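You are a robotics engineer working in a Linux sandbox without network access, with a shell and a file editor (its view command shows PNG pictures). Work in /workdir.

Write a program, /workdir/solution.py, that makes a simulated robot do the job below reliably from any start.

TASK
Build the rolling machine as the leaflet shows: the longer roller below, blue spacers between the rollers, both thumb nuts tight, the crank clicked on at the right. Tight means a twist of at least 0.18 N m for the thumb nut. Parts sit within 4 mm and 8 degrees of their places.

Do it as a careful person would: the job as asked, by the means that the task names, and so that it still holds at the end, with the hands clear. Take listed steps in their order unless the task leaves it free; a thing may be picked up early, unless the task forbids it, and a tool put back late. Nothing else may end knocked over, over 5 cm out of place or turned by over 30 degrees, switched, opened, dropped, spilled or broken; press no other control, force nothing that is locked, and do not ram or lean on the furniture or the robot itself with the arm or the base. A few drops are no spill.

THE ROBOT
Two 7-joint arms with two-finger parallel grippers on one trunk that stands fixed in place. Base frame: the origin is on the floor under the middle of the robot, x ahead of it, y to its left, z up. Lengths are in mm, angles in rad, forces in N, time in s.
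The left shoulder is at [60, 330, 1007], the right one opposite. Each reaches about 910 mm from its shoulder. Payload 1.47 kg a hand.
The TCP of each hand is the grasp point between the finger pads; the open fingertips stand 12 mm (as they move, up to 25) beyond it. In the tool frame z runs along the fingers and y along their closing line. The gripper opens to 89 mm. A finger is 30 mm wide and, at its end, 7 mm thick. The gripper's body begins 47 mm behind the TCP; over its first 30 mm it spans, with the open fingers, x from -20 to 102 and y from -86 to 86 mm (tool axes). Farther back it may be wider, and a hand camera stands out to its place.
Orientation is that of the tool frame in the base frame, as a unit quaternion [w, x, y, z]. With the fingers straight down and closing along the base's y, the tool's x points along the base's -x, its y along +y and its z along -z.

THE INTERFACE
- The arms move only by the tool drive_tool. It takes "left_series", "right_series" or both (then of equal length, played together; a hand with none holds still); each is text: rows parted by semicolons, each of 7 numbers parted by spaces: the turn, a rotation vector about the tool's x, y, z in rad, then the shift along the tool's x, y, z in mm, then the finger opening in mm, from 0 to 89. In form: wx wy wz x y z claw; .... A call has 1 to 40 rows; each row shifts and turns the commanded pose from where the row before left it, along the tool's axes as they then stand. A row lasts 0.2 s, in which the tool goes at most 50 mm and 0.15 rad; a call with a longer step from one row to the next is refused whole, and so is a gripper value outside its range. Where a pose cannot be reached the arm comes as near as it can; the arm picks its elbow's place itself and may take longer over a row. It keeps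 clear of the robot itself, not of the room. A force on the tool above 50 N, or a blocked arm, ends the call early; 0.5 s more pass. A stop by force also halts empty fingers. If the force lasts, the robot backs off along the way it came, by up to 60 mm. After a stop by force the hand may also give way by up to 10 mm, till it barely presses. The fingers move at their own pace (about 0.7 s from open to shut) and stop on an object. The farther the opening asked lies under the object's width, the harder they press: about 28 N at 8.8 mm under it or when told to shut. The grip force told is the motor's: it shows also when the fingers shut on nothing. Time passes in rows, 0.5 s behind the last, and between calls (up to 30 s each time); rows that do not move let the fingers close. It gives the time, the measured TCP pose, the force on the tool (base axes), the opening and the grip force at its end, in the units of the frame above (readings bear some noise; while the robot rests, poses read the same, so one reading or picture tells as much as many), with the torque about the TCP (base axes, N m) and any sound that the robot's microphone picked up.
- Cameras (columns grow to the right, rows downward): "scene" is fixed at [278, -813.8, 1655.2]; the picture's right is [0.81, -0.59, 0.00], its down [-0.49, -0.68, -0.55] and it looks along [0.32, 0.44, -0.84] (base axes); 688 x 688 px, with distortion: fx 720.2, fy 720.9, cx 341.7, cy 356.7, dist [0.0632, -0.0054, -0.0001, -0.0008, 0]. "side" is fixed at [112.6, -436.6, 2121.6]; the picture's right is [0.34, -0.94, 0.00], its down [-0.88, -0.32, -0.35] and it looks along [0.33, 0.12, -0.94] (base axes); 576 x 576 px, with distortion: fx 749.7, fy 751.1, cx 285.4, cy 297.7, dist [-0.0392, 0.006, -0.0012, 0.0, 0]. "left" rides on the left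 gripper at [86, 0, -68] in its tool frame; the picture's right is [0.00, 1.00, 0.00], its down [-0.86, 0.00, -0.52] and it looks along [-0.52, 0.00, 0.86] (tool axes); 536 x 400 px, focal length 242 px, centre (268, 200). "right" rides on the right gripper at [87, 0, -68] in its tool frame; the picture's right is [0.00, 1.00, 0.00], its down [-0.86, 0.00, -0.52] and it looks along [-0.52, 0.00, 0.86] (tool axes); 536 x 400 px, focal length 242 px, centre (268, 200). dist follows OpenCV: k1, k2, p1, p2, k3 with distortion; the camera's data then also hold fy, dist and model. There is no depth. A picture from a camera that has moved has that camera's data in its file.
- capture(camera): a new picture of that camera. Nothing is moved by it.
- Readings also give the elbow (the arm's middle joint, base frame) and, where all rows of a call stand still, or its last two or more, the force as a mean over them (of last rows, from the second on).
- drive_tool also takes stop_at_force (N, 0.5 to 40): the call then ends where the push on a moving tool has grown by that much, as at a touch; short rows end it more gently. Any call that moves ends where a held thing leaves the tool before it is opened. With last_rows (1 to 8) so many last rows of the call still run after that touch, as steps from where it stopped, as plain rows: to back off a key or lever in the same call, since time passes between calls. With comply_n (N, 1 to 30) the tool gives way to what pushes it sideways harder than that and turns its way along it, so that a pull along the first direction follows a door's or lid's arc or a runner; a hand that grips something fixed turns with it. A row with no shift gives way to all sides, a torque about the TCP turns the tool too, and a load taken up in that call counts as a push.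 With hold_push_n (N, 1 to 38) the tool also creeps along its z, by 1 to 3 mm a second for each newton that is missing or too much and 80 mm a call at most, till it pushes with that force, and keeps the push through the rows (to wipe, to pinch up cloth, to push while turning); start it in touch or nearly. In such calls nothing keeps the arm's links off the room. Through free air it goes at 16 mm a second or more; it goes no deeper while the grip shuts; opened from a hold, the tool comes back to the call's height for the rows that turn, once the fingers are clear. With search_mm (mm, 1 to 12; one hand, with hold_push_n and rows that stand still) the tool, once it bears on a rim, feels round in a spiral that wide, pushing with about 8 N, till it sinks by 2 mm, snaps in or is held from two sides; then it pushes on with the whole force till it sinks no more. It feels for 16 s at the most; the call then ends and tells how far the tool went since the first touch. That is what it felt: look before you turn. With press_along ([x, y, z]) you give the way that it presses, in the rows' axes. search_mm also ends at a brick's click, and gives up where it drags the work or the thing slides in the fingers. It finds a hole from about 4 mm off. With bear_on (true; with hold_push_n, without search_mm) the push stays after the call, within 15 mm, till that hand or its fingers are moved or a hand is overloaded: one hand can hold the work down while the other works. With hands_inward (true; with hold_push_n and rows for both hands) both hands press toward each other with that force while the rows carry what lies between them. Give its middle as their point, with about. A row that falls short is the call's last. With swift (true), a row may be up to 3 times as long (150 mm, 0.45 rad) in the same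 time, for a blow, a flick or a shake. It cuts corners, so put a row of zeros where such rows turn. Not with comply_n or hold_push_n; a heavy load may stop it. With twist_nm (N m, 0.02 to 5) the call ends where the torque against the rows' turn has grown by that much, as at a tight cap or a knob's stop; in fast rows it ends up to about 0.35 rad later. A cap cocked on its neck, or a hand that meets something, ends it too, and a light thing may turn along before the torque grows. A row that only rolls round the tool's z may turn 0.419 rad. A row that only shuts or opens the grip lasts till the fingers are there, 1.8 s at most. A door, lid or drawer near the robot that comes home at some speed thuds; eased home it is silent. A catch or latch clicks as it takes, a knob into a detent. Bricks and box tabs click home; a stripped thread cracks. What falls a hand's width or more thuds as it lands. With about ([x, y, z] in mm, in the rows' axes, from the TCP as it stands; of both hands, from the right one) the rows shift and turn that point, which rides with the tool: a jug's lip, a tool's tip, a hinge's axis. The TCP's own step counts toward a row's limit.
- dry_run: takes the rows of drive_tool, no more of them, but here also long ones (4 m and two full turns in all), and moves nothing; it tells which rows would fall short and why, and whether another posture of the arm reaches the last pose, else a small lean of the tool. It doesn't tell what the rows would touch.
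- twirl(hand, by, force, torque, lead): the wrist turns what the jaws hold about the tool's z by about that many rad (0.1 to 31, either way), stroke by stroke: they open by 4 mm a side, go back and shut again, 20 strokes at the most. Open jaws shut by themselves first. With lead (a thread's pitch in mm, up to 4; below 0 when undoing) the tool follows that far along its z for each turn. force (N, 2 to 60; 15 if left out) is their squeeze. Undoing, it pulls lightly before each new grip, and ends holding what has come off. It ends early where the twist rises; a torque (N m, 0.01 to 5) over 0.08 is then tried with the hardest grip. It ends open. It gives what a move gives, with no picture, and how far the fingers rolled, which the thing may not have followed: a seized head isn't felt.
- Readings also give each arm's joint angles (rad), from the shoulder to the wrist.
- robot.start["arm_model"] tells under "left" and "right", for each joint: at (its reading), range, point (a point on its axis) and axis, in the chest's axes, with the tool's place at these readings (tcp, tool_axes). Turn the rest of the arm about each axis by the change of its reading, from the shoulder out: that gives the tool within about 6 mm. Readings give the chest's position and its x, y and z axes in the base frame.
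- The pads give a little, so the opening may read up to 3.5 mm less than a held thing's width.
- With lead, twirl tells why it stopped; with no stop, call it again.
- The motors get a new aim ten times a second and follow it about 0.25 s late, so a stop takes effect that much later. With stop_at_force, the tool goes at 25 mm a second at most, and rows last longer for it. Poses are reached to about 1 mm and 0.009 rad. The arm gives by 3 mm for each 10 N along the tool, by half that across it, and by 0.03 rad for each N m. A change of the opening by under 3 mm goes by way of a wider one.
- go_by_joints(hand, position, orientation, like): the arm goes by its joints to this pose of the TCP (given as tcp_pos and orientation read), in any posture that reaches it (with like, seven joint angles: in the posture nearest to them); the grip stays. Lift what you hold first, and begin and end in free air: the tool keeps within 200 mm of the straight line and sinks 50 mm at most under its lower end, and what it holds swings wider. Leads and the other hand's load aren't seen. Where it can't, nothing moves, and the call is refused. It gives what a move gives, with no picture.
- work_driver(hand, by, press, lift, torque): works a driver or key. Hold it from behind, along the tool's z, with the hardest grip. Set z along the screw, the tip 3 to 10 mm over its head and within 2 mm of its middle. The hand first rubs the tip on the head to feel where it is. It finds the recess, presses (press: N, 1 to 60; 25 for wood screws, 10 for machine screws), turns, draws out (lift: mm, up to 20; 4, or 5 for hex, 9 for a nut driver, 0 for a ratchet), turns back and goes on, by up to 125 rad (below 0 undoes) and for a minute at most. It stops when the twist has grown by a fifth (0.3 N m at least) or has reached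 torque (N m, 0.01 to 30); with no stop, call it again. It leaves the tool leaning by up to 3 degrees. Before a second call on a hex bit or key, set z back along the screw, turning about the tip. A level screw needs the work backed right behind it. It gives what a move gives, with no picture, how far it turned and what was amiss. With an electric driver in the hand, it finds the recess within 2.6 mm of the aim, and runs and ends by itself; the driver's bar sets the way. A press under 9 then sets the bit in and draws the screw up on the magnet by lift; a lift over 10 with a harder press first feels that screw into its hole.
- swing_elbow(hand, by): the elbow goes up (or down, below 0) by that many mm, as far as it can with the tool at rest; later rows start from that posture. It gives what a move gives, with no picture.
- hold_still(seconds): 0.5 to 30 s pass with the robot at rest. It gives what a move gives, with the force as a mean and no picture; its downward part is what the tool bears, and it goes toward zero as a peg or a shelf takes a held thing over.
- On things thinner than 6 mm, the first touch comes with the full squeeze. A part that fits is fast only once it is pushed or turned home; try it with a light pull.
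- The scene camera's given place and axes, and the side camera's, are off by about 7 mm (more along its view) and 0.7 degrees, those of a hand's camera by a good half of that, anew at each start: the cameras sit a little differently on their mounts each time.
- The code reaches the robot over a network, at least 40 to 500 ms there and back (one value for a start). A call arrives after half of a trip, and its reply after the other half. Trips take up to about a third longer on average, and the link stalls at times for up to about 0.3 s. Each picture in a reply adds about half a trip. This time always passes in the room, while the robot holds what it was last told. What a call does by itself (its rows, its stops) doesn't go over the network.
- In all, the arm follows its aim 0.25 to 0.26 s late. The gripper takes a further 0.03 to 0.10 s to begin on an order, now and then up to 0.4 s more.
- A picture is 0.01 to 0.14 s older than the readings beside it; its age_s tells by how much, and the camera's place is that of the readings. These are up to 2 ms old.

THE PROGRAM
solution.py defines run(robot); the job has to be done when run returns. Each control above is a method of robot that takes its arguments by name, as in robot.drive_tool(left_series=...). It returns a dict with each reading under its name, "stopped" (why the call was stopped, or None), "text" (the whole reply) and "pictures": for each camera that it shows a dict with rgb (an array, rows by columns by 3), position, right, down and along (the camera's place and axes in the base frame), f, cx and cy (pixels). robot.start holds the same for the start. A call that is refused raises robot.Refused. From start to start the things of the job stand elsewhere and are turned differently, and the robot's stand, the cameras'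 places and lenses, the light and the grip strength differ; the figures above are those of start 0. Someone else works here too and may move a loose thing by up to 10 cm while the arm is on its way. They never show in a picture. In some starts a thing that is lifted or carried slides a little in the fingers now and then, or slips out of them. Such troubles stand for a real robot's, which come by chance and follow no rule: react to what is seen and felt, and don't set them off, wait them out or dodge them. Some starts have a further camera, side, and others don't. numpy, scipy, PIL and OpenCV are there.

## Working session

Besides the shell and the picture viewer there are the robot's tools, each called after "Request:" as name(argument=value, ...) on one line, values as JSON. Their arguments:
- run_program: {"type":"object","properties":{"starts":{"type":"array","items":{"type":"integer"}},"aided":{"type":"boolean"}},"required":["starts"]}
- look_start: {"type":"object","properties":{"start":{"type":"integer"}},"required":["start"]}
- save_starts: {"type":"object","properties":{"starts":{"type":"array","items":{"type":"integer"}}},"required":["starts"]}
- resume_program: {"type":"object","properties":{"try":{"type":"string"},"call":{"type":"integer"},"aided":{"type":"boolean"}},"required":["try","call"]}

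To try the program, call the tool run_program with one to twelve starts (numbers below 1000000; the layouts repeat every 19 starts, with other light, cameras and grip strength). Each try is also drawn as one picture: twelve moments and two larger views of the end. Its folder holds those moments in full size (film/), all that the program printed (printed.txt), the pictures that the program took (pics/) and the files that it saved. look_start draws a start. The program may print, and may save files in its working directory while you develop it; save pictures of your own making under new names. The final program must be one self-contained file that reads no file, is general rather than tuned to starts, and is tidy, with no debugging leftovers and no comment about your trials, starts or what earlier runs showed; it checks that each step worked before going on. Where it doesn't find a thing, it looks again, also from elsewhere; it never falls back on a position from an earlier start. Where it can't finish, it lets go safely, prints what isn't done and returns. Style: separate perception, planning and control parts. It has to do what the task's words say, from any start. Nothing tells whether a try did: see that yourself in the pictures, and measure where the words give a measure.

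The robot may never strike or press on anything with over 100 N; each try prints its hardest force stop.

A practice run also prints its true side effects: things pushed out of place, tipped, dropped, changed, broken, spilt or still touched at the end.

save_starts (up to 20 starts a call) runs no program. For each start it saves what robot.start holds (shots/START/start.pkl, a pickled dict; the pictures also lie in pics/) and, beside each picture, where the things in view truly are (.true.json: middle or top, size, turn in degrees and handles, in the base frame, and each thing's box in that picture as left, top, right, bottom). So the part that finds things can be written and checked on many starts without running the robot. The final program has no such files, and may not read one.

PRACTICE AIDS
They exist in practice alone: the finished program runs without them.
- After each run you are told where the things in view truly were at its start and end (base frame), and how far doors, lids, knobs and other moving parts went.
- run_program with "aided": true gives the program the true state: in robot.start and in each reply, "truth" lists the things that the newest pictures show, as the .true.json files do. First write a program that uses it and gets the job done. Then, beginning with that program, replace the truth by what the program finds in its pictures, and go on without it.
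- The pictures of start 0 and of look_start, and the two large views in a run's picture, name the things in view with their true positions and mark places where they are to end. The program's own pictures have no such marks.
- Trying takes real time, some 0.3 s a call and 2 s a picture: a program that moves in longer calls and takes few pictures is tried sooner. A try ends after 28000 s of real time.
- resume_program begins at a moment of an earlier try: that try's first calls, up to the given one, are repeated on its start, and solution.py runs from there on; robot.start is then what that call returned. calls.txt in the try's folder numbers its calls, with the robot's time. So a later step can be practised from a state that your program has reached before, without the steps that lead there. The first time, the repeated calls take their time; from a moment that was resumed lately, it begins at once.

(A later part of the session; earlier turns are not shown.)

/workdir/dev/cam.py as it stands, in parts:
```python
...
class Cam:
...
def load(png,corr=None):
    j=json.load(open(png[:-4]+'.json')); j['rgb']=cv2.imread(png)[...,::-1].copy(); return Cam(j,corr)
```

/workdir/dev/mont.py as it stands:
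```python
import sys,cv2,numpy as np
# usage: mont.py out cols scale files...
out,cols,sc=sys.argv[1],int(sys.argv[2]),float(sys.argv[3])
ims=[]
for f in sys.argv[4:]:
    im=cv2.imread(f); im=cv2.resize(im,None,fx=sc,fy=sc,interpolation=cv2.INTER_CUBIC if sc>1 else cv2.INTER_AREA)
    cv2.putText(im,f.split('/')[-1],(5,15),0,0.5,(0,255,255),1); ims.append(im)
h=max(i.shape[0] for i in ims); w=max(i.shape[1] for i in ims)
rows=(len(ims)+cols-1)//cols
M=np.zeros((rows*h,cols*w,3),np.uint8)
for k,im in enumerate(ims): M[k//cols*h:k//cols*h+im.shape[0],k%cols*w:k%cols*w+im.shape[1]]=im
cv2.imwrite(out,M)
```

View /workdir/pics/a.png

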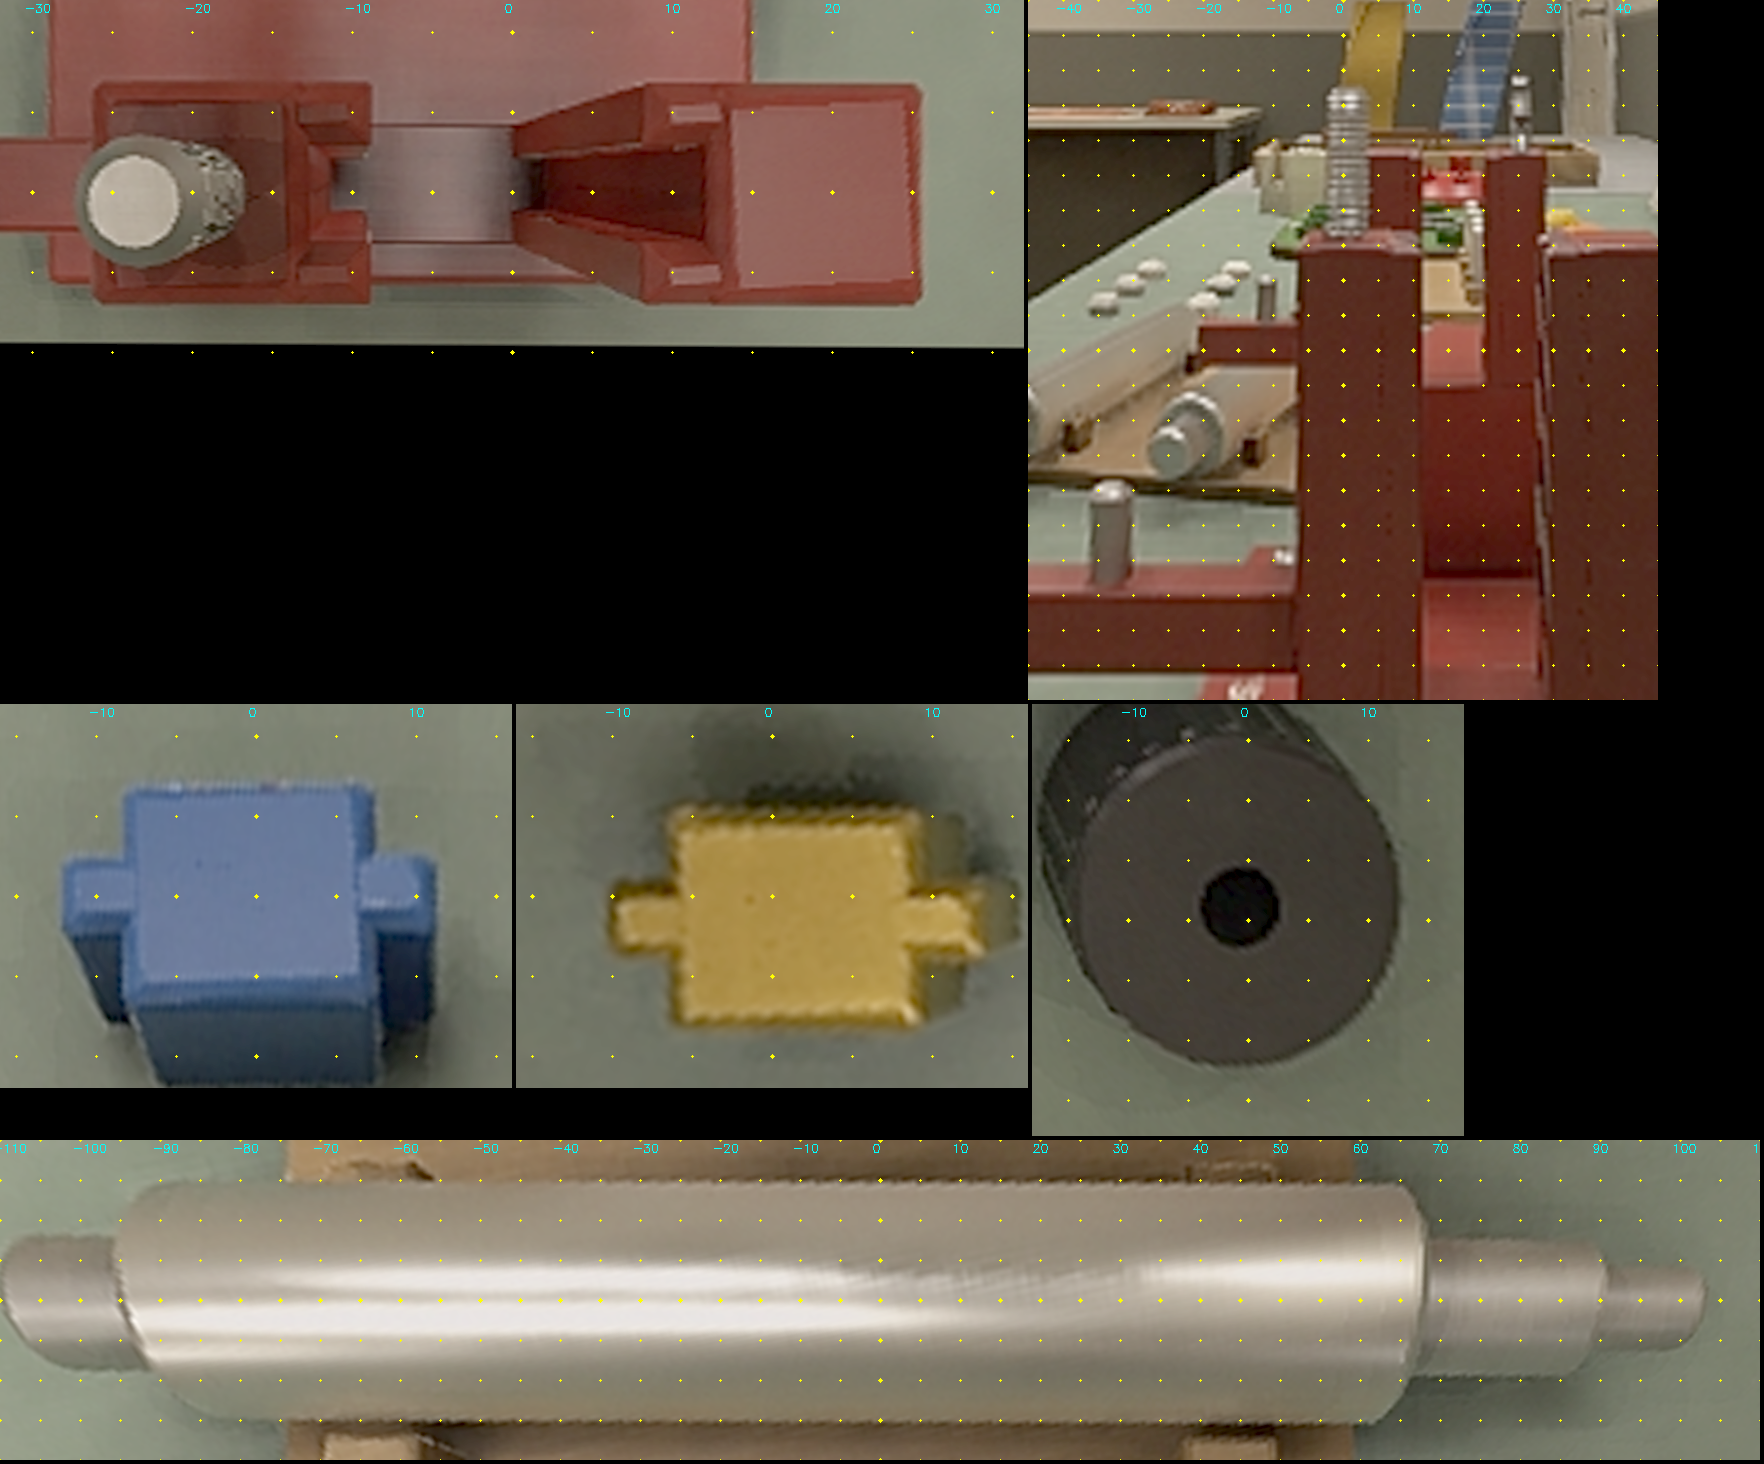

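View /workdir/pics/b.png

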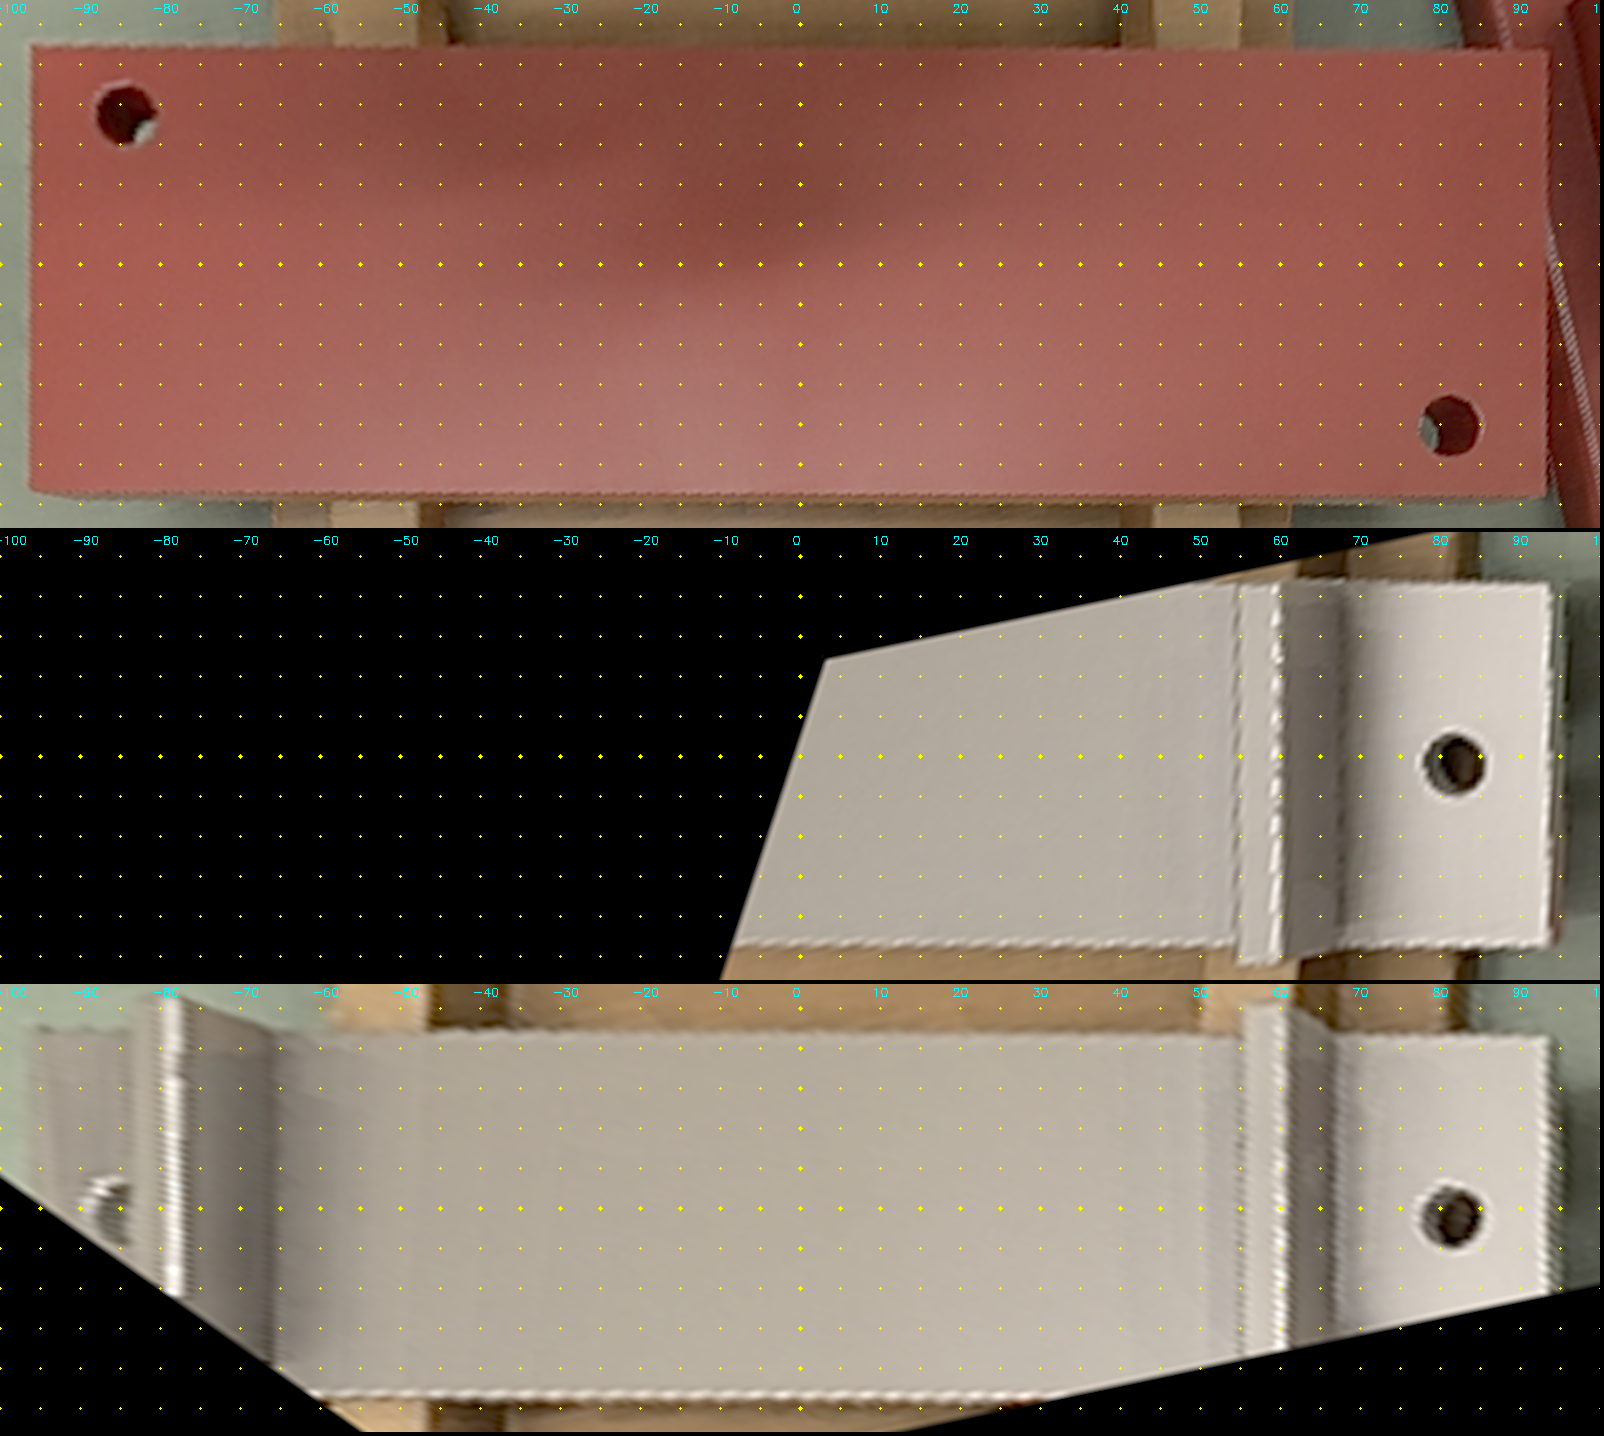

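```bash
cd /workdir; cat > dev/lib1.py <<'E'
import numpy as np, pickle, cv2, time
from scipy.spatial.transform import Rotation as Rot
np.set_printoptions(suppress=True,linewidth=200)
def q2R(q): return Rot.from_quat([q[1],q[2],q[3],q[0]]).as_matrix()
def R2q(R):
    q=Rot.from_matrix(R).as_quat(); return [float(q[3]),float(q[0]),float(q[1]),float(q[2])]
DOWN=np.diag([-1.,1,-1])
def rz(d): return Rot.from_euler('z',d,degrees=True).as_matrix()
def ry(d): return Rot.from_euler('y',d,degrees=True).as_matrix()
def rx(d): return Rot.from_euler('x',d,degrees=True).as_matrix()
def T(phi,tilt=0,roll=0): return rz(phi+180)@ry(tilt)@rx(roll)@DOWN
class Arm:
    def __init__(s,robot,hand):
        s.r=robot; s.h=hand; s.last=robot.start; s.sync(); s.w=min(89,s.last[hand+'_gripper_width']+.4); s.S=[]
    def sync(s): s.cp,s.cR=s.p,s.R
    @property
    def p(s): return np.array(s.last[s.h+'_tcp_pos'])
    @property
    def R(s): return q2R(s.last[s.h+'_orientation'])
    def rows(s,p,R,w,step=45,rstep=0.14):
        p0,R0=s.cp,s.cR
        rv=Rot.from_matrix(R0.T@R).as_rotvec()
        n=max(1,int(np.ceil(max(np.linalg.norm(p-p0)/step,np.linalg.norm(rv)/rstep))))
        out=[]
        for i in range(n):
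            Ri=R0@Rot.from_rotvec(rv*i/n).as_matrix()
            out.append(list(rv/n)+list(Ri.T@(p-p0)/n)+[w])
        s.cp,s.cR=p,R
        return out
    def show(s,tag):
        l=s.last; h=s.h
        print(tag,'t',l['time'],'p',s.p,'err',np.round(s.p-s.cp,1),np.round(Rot.from_matrix(s.R@s.cR.T).as_rotvec(degrees=True),2),'F',l[h+'_contact_force'],'M',l[h+'_torque'],'w',l[h+'_gripper_width'],l[h+'_gripper_force'],l['stopped'] or '',{k:v for k,v in l.items() if k not in s.r.start and 'joints allow' not in k and k!='truth'} or '')
    def drive(s,rows,**k):
        s.last=s.r.drive_tool(**{s.h+'_series':';'.join(' '.join('%.5f'%x for x in r) for r in rows)},**k)
        s.show('drive%d'%len(rows))
        if s.last['stopped']: s.sync()
        return s.last
    def go(s,p=None,R=None,w=None,step=45,still=0,**k):
        if w is not None: s.w=w
        return s.drive(s.rows(s.cp if p is None else np.array(p,float),s.cR if R is None else R,s.w,step)+[[0]*6+[s.w]]*still,**k)
    def by(s,d,**k): return s.go(s.cp+d,**k)
    def wait(s,t=0.5): s.last=s.r.hold_still(seconds=t); s.show('still')
    def shot(s,cam=None):
        r=s.r.capture(camera=cam or s.h); r['state']=s.last; s.S.append(r); pickle.dump(s.S,open('shots.pkl','wb')); print('SHOT',len(s.S)-1); return r
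E
cat > dev/e3.py <<'E'
def run(robot):
    A=Arm(robot,'right'); L=Arm(robot,'left')
    L.go([380,200,1090])
    A.go([450,-330,1000],T(180)); A.wait(); A.wait()
    A.go([450,-330,900]); A.wait()
    A.by([0,0,0]); A.by([0,0,0])
    for d in ([1,0,0],[1,0,0],[1,0,0],[-1,0,0],[-1,0,0],[-1,0,0],[0,.5,0],[0,.5,0],[0,.5,0],[0,-.5,0],[0,-.5,0],[0,-.5,0],[0,0,-1],[0,0,-1],[0,0,-5],[0,0,-5],[0,0,-10],[0,0,-10],[0,0,10],[0,0,10]):
        print(d,end=' '); A.by(d)
    for a in (.3,.3,.3,-.3,-.3,-.3):
        print(a,end=' '); A.go(R=rz(a)@A.cR)
    A.go([450,-330,800]); A.shot()
    for w in (70,56,46,28,14,5,0):
        A.go(w=w); A.shot()
    for w in (0,28,56,89):
        A.go([450,-330,775],w=w); r=A.go([450,-330,745],stop_at_force=3,step=3); print(r['text'] if w==0 else ''); A.wait(); A.by([0,0,0]); A.by([0,0,10])
    A.go([450,-330,900])
E
cat dev/lib1.py dev/e3.py > solution.py
```

```text
(no output)
```

Request:
run_program(starts=[0], aided=true)

```text
start 0: the program ran to its end; ended at 65 s after 71 calls; force stops 0; side effects: none; picture: runs/004_start0/film.png
truly, at the start (base frame, mm): drive roller middle [466.0, -67.0, 762.0], turned 168.0 degrees; plain roller middle [537.0, -72.0, 762.0], turned 168.0 degrees; bridge plate middle [614.0, -89.0, 764.0], turned -102.0 degrees; feed plate middle [707.0, -109.0, 768.0], turned -102.0 degrees; gap spacer middle [472.0, -472.0, 747.0], turned -122.0 degrees; pressure block middle [677.0, -565.0, 749.0], turned 69.0 degrees; gap spacer middle [533.0, -530.0, 747.0], turned -67.0 degrees; pressure block middle [588.0, -504.0, 749.0], turned 180.0 degrees; crank middle [770.0, -568.0, 761.0], turned 136.0 degrees; thumb nut middle [428.0, -659.0, 747.0], turned -89.0 degrees; thumb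 nut middle [554.0, -575.0, 747.0], turned -61.0 degrees; parts rack middle [597.0, -85.0, 750.0], turned -102.0 degrees; roof spot middle [410.0, 155.0, 746.0], turned -90.0 degrees; chimney middle [555.0, 148.0, 771.0], turned -90.0 degrees; roof spot middle [470.0, 155.0, 746.0], turned -90.0 degrees
truly, at the end (base frame, mm): drive roller middle [466.0, -67.0, 762.0], turned 168.0 degrees; plain roller middle [537.0, -72.0, 762.0], turned 168.0 degrees; bridge plate middle [614.0, -89.0, 764.0], turned -102.0 degrees; feed plate middle [707.0, -109.0, 768.0], turned -102.0 degrees; gap spacer middle [472.0, -472.0, 747.0], turned -122.0 degrees; pressure block middle [677.0, -565.0, 749.0], turned 69.0 degrees; gap spacer middle [533.0, -530.0, 747.0], turned -67.0 degrees; pressure block middle [588.0, -504.0, 749.0], turned 180.0 degrees; crank middle [770.0, -568.0, 761.0], turned 136.0 degrees; thumb nut middle [428.0, -659.0, 747.0], turned -89.0 degrees; thumb nut middle [554.0, -575.0, 747.0], turned -61.0 degrees; parts rack middle [597.0, -85.0, 750.0], turned -102.0 degrees; roof spot middle [410.0, 215.0, 746.0], turned -90.0 degrees; roof spot middle [410.0, 155.0, 746.0], turned -90.0 degrees; roof spot middle [410.0, 275.0, 746.0], turned -90.0 degrees; roof spot middle [470.0, 215.0, 746.0], turned -90.0 degrees
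 [ 448.7 -329.9  774.4] err [ 0.  -0.4 -0.6] [0. 0. 0.] F [0.6, -0.3, 1.1] M [0.02, -0.01, 0.0] w 27.6 0.0  
drive1 t 52.7 p [ 450.4 -331.2  774.2] err [ 0.4 -1.2 -0.8] [0. 0. 0.] F [-0.7, 0.3, -0.2] M [0.01, 0.0, -0.02] w 56.2 0.1  
drive10 t 54.7 p [ 451.7 -331.4  761.8] err [ 1.7 -1.4 16.8] [0. 0. 0.] F [0.4, 0.6, 1.1] M [-0.04, 0.02, -0.04] w 56.2 0.1 stopped in row 6 (right hand): the force on the tool changed by as much as was asked; the commanded pose now lies on the row's line, as far along as the tool got {'stopped in row 6 (right hand)': "the force on the tool changed by as much as was asked; the commanded pose now lies on the row's line, as far along as the tool got"}

still t 55.8 p [ 451.  -330.9  761.7] err [-0.7  0.5 -0.1] [0. 0. 0.] F [-0.2, 0.4, -0.5] M [-0.03, 0.0, 0.01] w 56.2 0.0  {'left_mean force': [-0.13, -0.07, -0.07], 'right_mean force': [0.07, 0.09, 0.5]}
drive1 t 56.5 p [ 451.1 -330.9  761.7] err [-0.6  0.5 -0.1] [0. 0. 0.] F [-0.5, 0.5, 0.6] M [-0.01, 0.01, 0.0] w 56.2 0.1  {'left_mean force': [0.0, -0.13, 0.14], 'right_mean force': [-0.19, -0.14, 0.18]}
drive1 t 57.4 p [ 450.8 -330.8  772.1] err [-0.9  0.6  0.3] [ 0.11  0.   -0.11] F [0.0, -0.7, 0.2] M [-0.01, -0.04, 0.01] w 56.2 0.0  
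drive1 t 58.7 p [ 449.  -328.7  775. ] err [-1.   1.3  0. ] [ 0.    0.   -0.11] F [0.0, -0.2, 0.3] M [-0.03, -0.02, 0.0] w 88.8 0.1  
drive10 t 61.2 p [ 449.5 -328.9  752.3] err [-0.5  1.1  7.3] [0. 0. 0.] F [-0.4, 0.9, 0.8] M [-0.05, 0.03, 0.02] w 88.8 0.3 stopped in row 10 (right hand): the force on the tool changed by as much as was asked; the commanded pose now lies on the row's line, as far along as the tool got {'stopped in row 10 (right hand)': "the force on the tool changed by as much as was asked; the commanded pose now lies on the row's line, as far along as the tool got"}

still t 62.3 p [ 449.4 -329.   752.3] err [-0.1 -0.1  0. ] [0. 0. 0.] F [-0.4, -0.6, 0.2] M [0.0, 0.01, 0.03] w 88.8 0.1  {'left_mean force': [0.24, 0.01, 0.09], 'right_mean force': [0.26, 0.45, 0.63]}
drive1 t 63.1 p [ 449.4 -329.   752.3] err [-0.1 -0.1  0. ] [0. 0. 0.] F [0.0, 0.5, 0.1] M [-0.05, 0.01, 0.0] w 88.8 0.1  {'left_mean force': [0.04, -0.17, -0.18], 'right_mean force': [0.42, 0.14, 0.44]}
drive1 t 63.9 p [ 448.7 -329.5  761.9] err [-0.8 -0.6 -0.4] [ 0.11  0.   -0.11] F [-0.4, 0.4, -0.3] M [0.02, 0.03, -0.01] w 88.8 0.1  
drive4 t 65.3 p [ 448.6 -330.4  899.3] err [-1.4 -0.4 -0.7] [ 0.   -0.23 -0.11] F [0.2, -0.5, -0.6] M [0.02, 0.01, 0.01] w 88.8 0.1
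```

```bash
cd /workdir; cat $(ls -d runs/* | tail -1)/printed.txt | cut -c1-260 | head -48
```

```text
drive7 t 2.8 p [ 381.1  198.  1089.1] err [ 1.1 -2.  -0.9] [0. 0. 0.] F [0.3, 0.0, 0.7] M [0.02, 0.03, -0.01] w 88.6 0.1  
drive4 t 4.2 p [ 448.3 -328.3 1000.5] err [-1.7  1.7  0.5] [0.   0.23 0.  ] F [-0.1, -0.3, 0.1] M [0.01, 0.03, -0.01] w 88.7 0.1  
still t 5.3 p [ 448.2 -328.  1000.4] err [-1.8  2.   0.4] [0. 0. 0.] F [0.7, 0.0, -0.2] M [0.01, 0.03, 0.01] w 88.7 0.0  {'left_mean force': [0.06, -0.04, -0.05], 'right_mean force': [-0.12, -0.04, -0.07]}
still t 6.4 p [ 448.2 -328.  1000.4] err [-1.8  2.   0.4] [0. 0. 0.] F [-0.5, -0.8, -0.2] M [0.01, 0.0, 0.0] w 88.7 0.1  {'left_mean force': [-0.03, 0.06, -0.17], 'right_mean force': [-0.17, 0.07, 0.08]}
drive3 t 7.6 p [ 448.8 -329.7  899.4] err [-1.2  0.3 -0.6] [0.   0.11 0.11] F [-0.3, 0.0, 0.8] M [-0.03, -0.02, -0.02] w 88.7 0.0  
still t 8.7 p [ 448.7 -330.2  899.5] err [-1.3 -0.2 -0.5] [0. 0. 0.] F [0.6, 0.3, -0.7] M [0.01, 0.0, -0.02] w 88.7 0.0  {'left_mean force': [0.21, 0.14, 0.0], 'right_mean force': [-0.43, -0.13, -0.48]}
drive1 t 9.5 p [ 448.8 -330.2  899.5] err [-1.2 -0.2 -0.5] [0. 0. 0.] F [0.0, 0.1, -0.5] M [-0.01, -0.05, 0.02] w 88.7 0.0  {'left_mean force': [-0.13, 0.2, -0.23], 'right_mean force': [0.13, 0.0, -0.02]}
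drive1 t 10.3 p [ 448.8 -330.2  899.5] err [-1.2 -0.2 -0.5] [0. 0. 0.] F [-0.9, -1.1, -0.5] M [0.0, -0.02, -0.02] w 88.7 0.0  {'left_mean force': [0.24, 0.34, -0.08], 'right_mean force': [0.07, 0.26, -0.17]}
[1, 0, 0] drive1 t 11.1 p [ 450.3 -330.1  899.5] err [-0.7 -0.1 -0.5] [0. 0. 0.] F [0.8, 0.4, -0.7] M [-0.03, 0.06, 0.01] w 88.7 0.1  
[1, 0, 0] drive1 t 12.0 p [ 451.7 -330.1  899.2] err [-0.3 -0.1 -0.8] [0. 0. 0.] F [0.7, -0.8, -0.4] M [0.0, 0.0, 0.0] w 88.7 0.1  
[1, 0, 0] drive1 t 12.8 p [ 452.7 -330.3  899.4] err [-0.3 -0.3 -0.6] [0. 0. 0.] F [0.2, 0.5, 0.6] M [-0.02, 0.01, -0.01] w 88.7 0.0  
[-1, 0, 0] drive1 t 13.6 p [ 451.8 -329.4  900.5] err [-0.2  0.6  0.5] [-0.   -0.11  0.  ] F [-0.7, 1.1, 0.3] M [-0.02, 0.01, -0.01] w 88.7 0.0  
[-1, 0, 0] drive1 t 14.5 p [ 451.1 -329.5  899.8] err [ 0.1  0.5 -0.2] [0. 0. 0.] F [-0.1, 0.8, -0.2] M [-0.01, 0.0, -0.02] w 88.7 0.2  
[-1, 0, 0] drive1 t 15.3 p [ 450.6 -330.3  900. ] err [ 0.6 -0.3  0. ] [0. 0. 0.] F [0.7, -0.1, -0.6] M [0.04, 0.02, 0.01] w 88.7 0.0  
[0, 0.5, 0] drive1 t 16.1 p [ 451.2 -329.6  900.1] err [ 1.2 -0.1  0.1] [0. 0. 0.] F [-0.2, 0.2, 0.5] M [-0.02, 0.04, -0.01] w 88.7 0.0  
[0, 0.5, 0] drive1 t 16.9 p [ 451.2 -329.6  900.1] err [ 1.2 -0.6  0.1] [0. 0. 0.] F [0.4, 0.7, 0.2] M [-0.01, 0.03, -0.01] w 88.7 0.3  
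[0, 0.5, 0] drive1 t 17.7 p [ 450.3 -329.1  899.8] err [ 0.3 -0.6 -0.2] [0. 0. 0.] F [-0.4, -0.6, 0.1] M [-0.05, 0.02, 0.01] w 88.7 0.1  
[0, -0.5, 0] drive1 t 18.5 p [ 450.3 -329.1  899.8] err [ 0.3 -0.1 -0.2] [0. 0. 0.] F [-0.1, 0.5, 0.3] M [-0.02, 0.0, -0.02] w 88.7 0.0  
[0, -0.5, 0] drive1 t 19.3 p [ 450.3 -329.1  899.8] err [ 0.3  0.4 -0.2] [0. 0. 0.] F [-1.0, -0.8, 0.2] M [0.01, 0.01, 0.0] w 88.7 0.0  
[0, -0.5, 0] drive1 t 20.1 p [ 449.7 -329.7  900.1] err [-0.3  0.3  0.1] [0. 0. 0.] F [0.7, 0.7, 0.2] M [0.0, -0.01, 0.0] w 88.7 0.0  
[0, 0, -1] drive1 t 20.9 p [ 450.  -329.6  899.6] err [0.  0.4 0.6] [-0.   -0.11  0.  ] F [0.2, 0.2, 0.5] M [-0.01, 0.04, 0.01] w 88.7 0.0  
[0, 0, -1] drive1 t 21.7 p [ 449.6 -329.9  897.7] err [-0.4  0.1 -0.3] [0. 0. 0.] F [-0.2, 1.0, -0.5] M [0.0, -0.01, 0.01] w 88.7 0.1  
[0, 0, -5] drive1 t 22.5 p [ 449.8 -329.9  892.8] err [-0.2  0.1 -0.2] [0. 0. 0.] F [0.3, -0.5, 0.3] M [0.02, 0.02, -0.03] w 88.7 0.1  
[0, 0, -5] drive1 t 23.3 p [ 450.4 -329.8  888.7] err [0.4 0.2 0.7] [0. 0. 0.] F [0.5, 0.2, 0.7] M [0.0, -0.02, 0.02] w 88.7 0.0  
[0, 0, -10] drive1 t 24.1 p [ 449.2 -329.7  879.3] err [-0.8  0.3  1.3] [0. 0. 0.] F [0.8, 0.1, -0.2] M [-0.01, -0.03, -0.01] w 88.7 0.1  
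[0, 0, -10] drive1 t 24.9 p [ 449.9 -329.7  869.1] err [-0.1  0.3  1.1] [0. 0. 0.] F [0.0, -0.6, -0.5] M [0.03, -0.01, 0.0] w 88.7 0.1  
[0, 0, 10] drive1 t 25.7 p [ 449.8 -330.2  878.7] err [-0.2 -0.2  0.7] [-0.   -0.11  0.  ] F [-0.7, 0.0, -0.4] M [0.02, -0.01, 0.0] w 88.7 0.0  
[0, 0, 10] drive1 t 26.5 p [ 450.1 -330.9  889.2] err [ 0.1 -0.9  1.2] [-0.   -0.11  0.  ] F [-0.1, -0.2, 0.7] M [-0.01, 0.02, -0.01] w 88.7 0.1  
0.3 drive1 t 27.3 p [ 450.2 -330.9  889.4] err [ 0.2 -0.9  1.4] [ 0.   0.  -0.3] F [-0.3, 0.1, 0.5] M [0.0, 0.0, 0.04] w 88.7 0.1  
0.3 drive1 t 28.1 p [ 450.1 -330.8  888.3] err [ 0.1 -0.8  0.3] [ 0.    0.   -0.14] F [-0.1, 0.8, 0.1] M [0.02, -0.01, 0.03] w 88.7 0.0  
0.3 drive1 t 28.9 p [ 450.1 -330.8  888.3] err [ 0.1 -0.8  0.3] [0.   0.   0.13] F [-0.3, -0.2, -0.4] M [0.0, 0.02, -0.03] w 88.7 0.0  
-0.3 drive1 t 29.7 p [ 450.1 -330.8  888.3] err [ 0.1 -0.8  0.3] [ 0.    0.   -0.14] F [0.8, -0.2, 0.0] M [-0.02, -0.01, -0.02] w 88.7 0.0  
-0.3 drive1 t 30.5 p [ 450.1 -330.8  888.3] err [ 0.1 -0.8  0.3] [0.   0.   0.16] F [-0.5, -0.5, 0.0] M [0.02, 0.02, -0.01] w 88.7 0.0  
-0.3 drive1 t 31.3 p [ 450.1 -330.8  888.3] err [ 0.1 -0.8  0.3] [0. 0. 0.] F [0.6, 0.4, -0.1] M [0.01, 0.03, -0.02] w 88.7 0.0  
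drive2 t 32.3 p [ 450.  -330.9  802.2] err [ 0.  -0.9  2.2] [0.11 0.23 0.  ] F [0.0, 0.7, 1.1] M [0.03, -0.01, 0.03] w 88.7 0.1  
SHOT 0
drive1 t 33.5 p [ 450.  -330.9  802.2] err [ 0.  -0.9  2.2] [0. 0. 0.] F [-0.5, -0.4, -0.6] M [0.01, 0.02, 0.01] w 69.9 0.2  {'left_mean force': [-0.02, 0.06, 0.27], 'right_mean force': [0.11, -0.08, 0.2]}
SHOT 1
drive1 t 34.6 p [ 450.  -330.9  802.2] err [ 0.  -0.9  2.2] [0. 0. 0.] F [0.2, -0.9, -0.5] M [0.03, -0.01, -0.01] w 56.2 0.0  {'left_mean force': [-0.07, -0.03, 0.17], 'right_mean force': [0.02, 0.22, -0.18]}
SHOT 2
drive1 t 35.8 p [ 450.  -331.   802.2] err [ 0.  -1.   2.2] [0. 0. 0.] F [0.4, -0.3, -0.3] M [0.01, 0.0, 0.0] w 46.0 0.0  {'left_mean force': [0.0, -0.02, -0.11], 'right_mean force': [0.03, 0.21, 0.19]}
SHOT 3
drive1 t 36.9 p [ 450.  -331.   802.2] err [ 0.  -1.   2.2] [0. 0. 0.] F [1.1, 0.0, -0.6] M [0.02, 0.01, 0.01] w 28.2 0.1  {'left_mean force': [-0.09, -0.15, -0.23], 'right_mean force': [0.12, -0.16, 0.14]}
SHOT 4
drive1 t 38.1 p [ 450.  -331.   802.2] err [ 0.  -1.   2.2] [0. 0. 0.] F [0.0, -0.3, -0.5] M [0.04, 0.0, -0.02] w 14.1 0.0  {'left_mean force': [-0.02, 0.22, 0.15], 'right_mean force': [0.01, -0.2, -0.03]}
SHOT 5
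drive1 t 39.2 p [ 450.  -331.   802.2] err [ 0.  -1.   2.2] [0. 0. 0.] F [0.2, 0.3, -0.3] M [-0.01, -0.03, 0.02] w 4.1 0.0  {'left_mean force': [0.02, -0.15, 0.02], 'right_mean force': [0.05, -0.08, -0.16]}
SHOT 6
```

```bash
cd /workdir; cat runs/004_start0/printed.txt | cut -c1-150 | sed -n 49,84p | grep -v '^left'; f=($(ls runs/004_start0/pics/*right.png)); python3 dev/mont.py pics/a.png 3 1 ${f[1]} ${f[3]} ${f[5]} ${f[6]} ${f[8]} runs/004_start0/film/08*.png
```

```text
drive1 t 40.4 p [ 450.  -331.   802.2] err [ 0.  -1.   2.2] [0. 0. 0.] F [0.0, 0.5, -0.5] M [0.02, 0.02, -0.02] w 0.0 22.8  {'left_mean force': [0.08,
SHOT 7
drive1 t 41.3 p [ 450.4 -329.2  775. ] err [0.4 0.8 0. ] [0.   0.11 0.  ] F [0.1, 0.1, -0.6] M [-0.04, -0.02, 0.0] w 0.0 23.2  
drive10 t 43.0 p [ 450.6 -329.6  764.4] err [ 0.6  0.4 19.4] [0. 0. 0.] F [0.0, -1.1, 0.7] M [-0.03, -0.01, 0.01] w 0.0 22.8 stopped in row 6 (right h
time: 43.0
right_tcp_pos: [450.6, -329.6, 764.4]
right_orientation: [0.0, 0.0, 1.0, 0.0]
right_contact_force: [0.0, -1.1, 0.7]
right_torque: [-0.03, -0.01, 0.01]
right_gripper_width: 0.0
right_gripper_force: 22.8
right_joint angles: [-1.944, -0.415, 2.021, 2.496, 0.724, 0.579, 2.618]
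right_elbow: [154.5, -218.1, 1266.9]
right joints allow a turn about the tool's z of: [0.698, -6.109]
chest position: [-0.2, 0.1, 1007.0]
chest axes: [[1.0, 0.0, 0.0], [0.0, 1.0, 0.0], [0.0, 0.0, 1.0]]
stopped in row 6 (right hand): the force on the tool changed by as much as was asked; the commanded pose now lies on the row's line, as far along as t
still t 44.1 p [ 450.1 -330.5  764.5] err [-0.5 -0.9  0.1] [0. 0. 0.] F [0.4, 0.1, -0.1] M [0.02, -0.04, 0.01] w 0.0 22.1  {'left_mean force': [0.04, 
drive1 t 44.9 p [ 450.2 -330.5  764.5] err [-0.4 -0.9  0.1] [0. 0. 0.] F [-0.6, -0.5, 0.1] M [-0.03, 0.01, -0.02] w 0.0 22.9  {'left_mean force': [0.2
drive1 t 45.7 p [ 449.8 -330.4  773.4] err [-0.8 -0.8 -1. ] [0. 0. 0.] F [-0.8, 0.6, -0.2] M [0.01, 0.0, 0.02] w 0.0 22.0  
drive1 t 47.0 p [ 450.  -330.3  774.5] err [ 0.  -0.3 -0.5] [0. 0. 0.] F [-1.3, -0.2, -0.4] M [0.0, 0.0, -0.02] w 27.6 0.1  
drive10 t 48.6 p [ 448.7 -329.5  765. ] err [-1.3  0.5 20. ] [0. 0. 0.] F [-0.3, 0.5, 0.6] M [-0.05, 0.02, -0.01] w 27.6 0.0 stopped in row 5 (right h

still t 49.7 p [ 448.7 -329.5  765. ] err [0. 0. 0.] [0. 0. 0.] F [0.5, 0.2, -0.1] M [-0.01, 0.02, 0.01] w 27.6 0.0  {'left_mean force': [0.03, 0.0, -
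drive1 t 50.5 p [ 448.7 -329.5  765. ] err [0. 0. 0.] [0. 0. 0.] F [-0.1, 0.8, -0.4] M [-0.02, 0.0, 0.0] w 27.6 0.0  {'left_mean force': [-0.14, -0.07
drive1 t 51.4 p [ 448.7 -329.9  774.4] err [ 0.  -0.4 -0.6] [0. 0. 0.] F [0.6, -0.3, 1.1] M [0.02, -0.01, 0.0] w 27.6 0.0  
drive1 t 52.7 p [ 450.4 -331.2  774.2] err [ 0.4 -1.2 -0.8] [0. 0. 0.] F [-0.7, 0.3, -0.2] M [0.01, 0.0, -0.02] w 56.2 0.1  
drive10 t 54.7 p [ 451.7 -331.4  761.8] err [ 1.7 -1.4 16.8] [0. 0. 0.] F [0.4, 0.6, 1.1] M [-0.04, 0.02, -0.04] w 56.2 0.1 stopped in row 6 (right ha
```

View /workdir/pics/a.png

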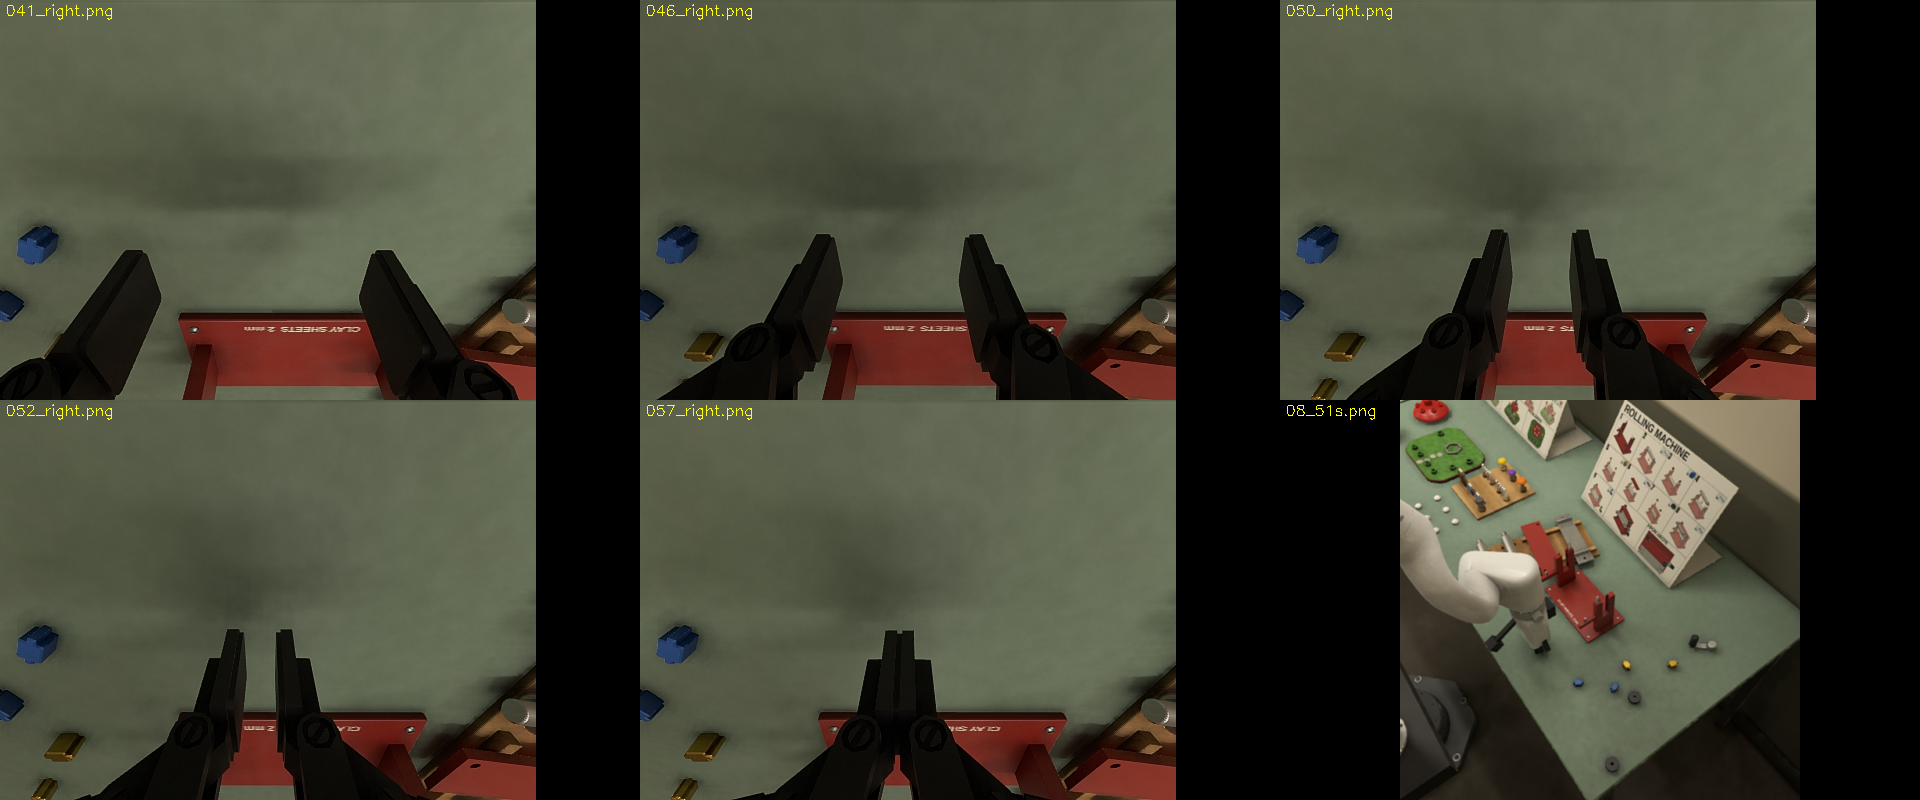

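```bash
cd /workdir; python3 dev/mont.py pics/a.png 4 0.85 $(for s in 1 2 4 5 7 10 11 13 15 16 17 18; do echo shots/$s/pics/000_right.png; done); python3 - <<'E'
import sys; sys.path.insert(0,'dev')
from cam import *
for s in range(19):
    d=pickle.load(open(f'shots/{s}/start.pkl','rb'))
    p=d['pictures']['right']; c=Cam(p)
    im=cv2.GaussianBlur(p['rgb'].astype(np.float32),(0,0),1)+2
    u=np.log(im[...,0]/im[...,1]); v=np.log(im[...,2]/im[...,1])
    m=(u<np.percentile(u,15))
    import json,glob
    lf=[t for f in glob.glob(f'shots/{s}/pics/*.true.json') for t in json.load(open(f))['things'] if 'leaf' in t['name']]
    print(s,np.round(d['right_joint angles'],1),np.round(d['left_joint angles'],1),np.median(im[m],0).round(),p['f'],p['rgb'].shape,p.get('dist'),lf[:1])
E
```

```text
0 [-1.  -0.9  0.4  2.4  0.3  1.6  2.4] [ 0.8  0.2  0.1  1.5 -0.   1.5 -2.2] [119. 127. 100.] 241.6 (400, 536, 3) None []
1 [-1.1 -0.7  0.4  2.   0.3  1.7  2.5] [ 0.7  0.1  0.2  1.6 -0.   1.5 -2.3] [145. 157. 133.] 241.6 (400, 536, 3) None []
2 [-1.  -0.7  0.3  2.3  0.2  1.6  2.4] [ 0.7  0.1  0.2  1.6 -0.   1.4 -2.3] [142. 153. 123.] 241.6 (400, 536, 3) None []
3 [-1.2 -0.4  0.5  2.   0.2  1.5  2.4] [ 0.8  0.1  0.1  1.6 -0.   1.4 -2.3] [126. 132. 107.] 241.6 (400, 536, 3) None []
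4 [-1.  -0.7  0.5  2.2  0.3  1.6  2.5] [ 0.6  0.2  0.2  1.5 -0.   1.5 -2.4] [136. 150. 128.] 241.6 (400, 536, 3) None []
5 [-1.3 -0.5  0.7  1.9  0.3  1.6  2.4] [ 0.9 -0.   0.1  1.6  0.   1.6 -2.2] [126. 137. 113.] 241.6 (400, 536, 3) None []
6 [-1.1 -0.6  0.6  1.9  0.3  1.7  2.6] [ 0.7 -0.1  0.2  1.6  0.   1.6 -2.2] [157. 173. 143.] 241.6 (400, 536, 3) None []
7 [-1.2 -0.4  0.6  2.2  0.2  1.4  2.4] [ 0.8  0.2  0.1  1.4 -0.   1.6 -2.2] [139. 160. 136.] 241.6 (400, 536, 3) None []
8 [-1.2 -0.4  0.6  2.   0.2  1.5  2.4] [ 0.8  0.1  0.1  1.6 -0.   1.4 -2.2] [109. 117.  90.] 241.6 (400, 536, 3) None []
9 [-1.3 -0.5  0.7  1.9  0.3  1.6  2.5] [ 0.7  0.1  0.2  1.5 -0.   1.6 -2.2] [121. 140. 116.] 241.6 (400, 536, 3) None []
10 [-0.9 -0.4  0.2  2.1  0.1  1.5  2.4] [ 0.8  0.4  0.1  1.4 -0.   1.4 -2.3] [158. 173. 141.] 241.6 (400, 536, 3) None []
11 [-1.2 -0.5  0.6  2.1  0.2  1.4  2.5] [ 0.7  0.1  0.2  1.5 -0.   1.5 -2.2] [116. 119.  96.] 241.6 (400, 536, 3) None []
12 [-1.  -0.7  0.3  2.1  0.2  1.7  2.4] [ 0.5  0.2  0.2  1.5 -0.   1.4 -2.4] [131. 140. 106.] 241.6 (400, 536, 3) None []
13 [-1.  -0.6  0.3  2.   0.2  1.7  2.4] [ 0.9 -0.   0.1  1.6  0.   1.6 -2.2] [126. 146. 124.] 241.6 (400, 536, 3) None []
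14 [-1.1 -0.6  0.6  2.2  0.3  1.5  2.5] [ 0.7  0.   0.1  1.6 -0.   1.5 -2.3] [126. 133. 105.] 241.6 (400, 536, 3) None []
15 [-1.1 -0.4  0.5  2.1  0.2  1.4  2.4] [ 0.7  0.   0.1  1.6 -0.   1.5 -2.3] [190. 198. 162.] 241.6 (400, 536, 3) None []
16 [-1.1 -0.5  0.5  2.   0.3  1.6  2.5] [ 0.8  0.1  0.   1.6 -0.   1.4 -2.3] [141. 153. 124.] 241.6 (400, 536, 3) None []
17 [-0.9 -0.5  0.3  2.2  0.1  1.4  2.4] [ 0.8  0.1  0.   1.6 -0.   1.5 -2.3] [162. 176. 143.] 241.6 (400, 536, 3) None []
18 [-1.1 -0.5  0.5  2.1  0.2  1.4  2.4] [ 0.6  0.   0.2  1.7 -0.   1.4 -2.3] [175. 191. 159.] 241.6 (400, 536, 3) None []
```

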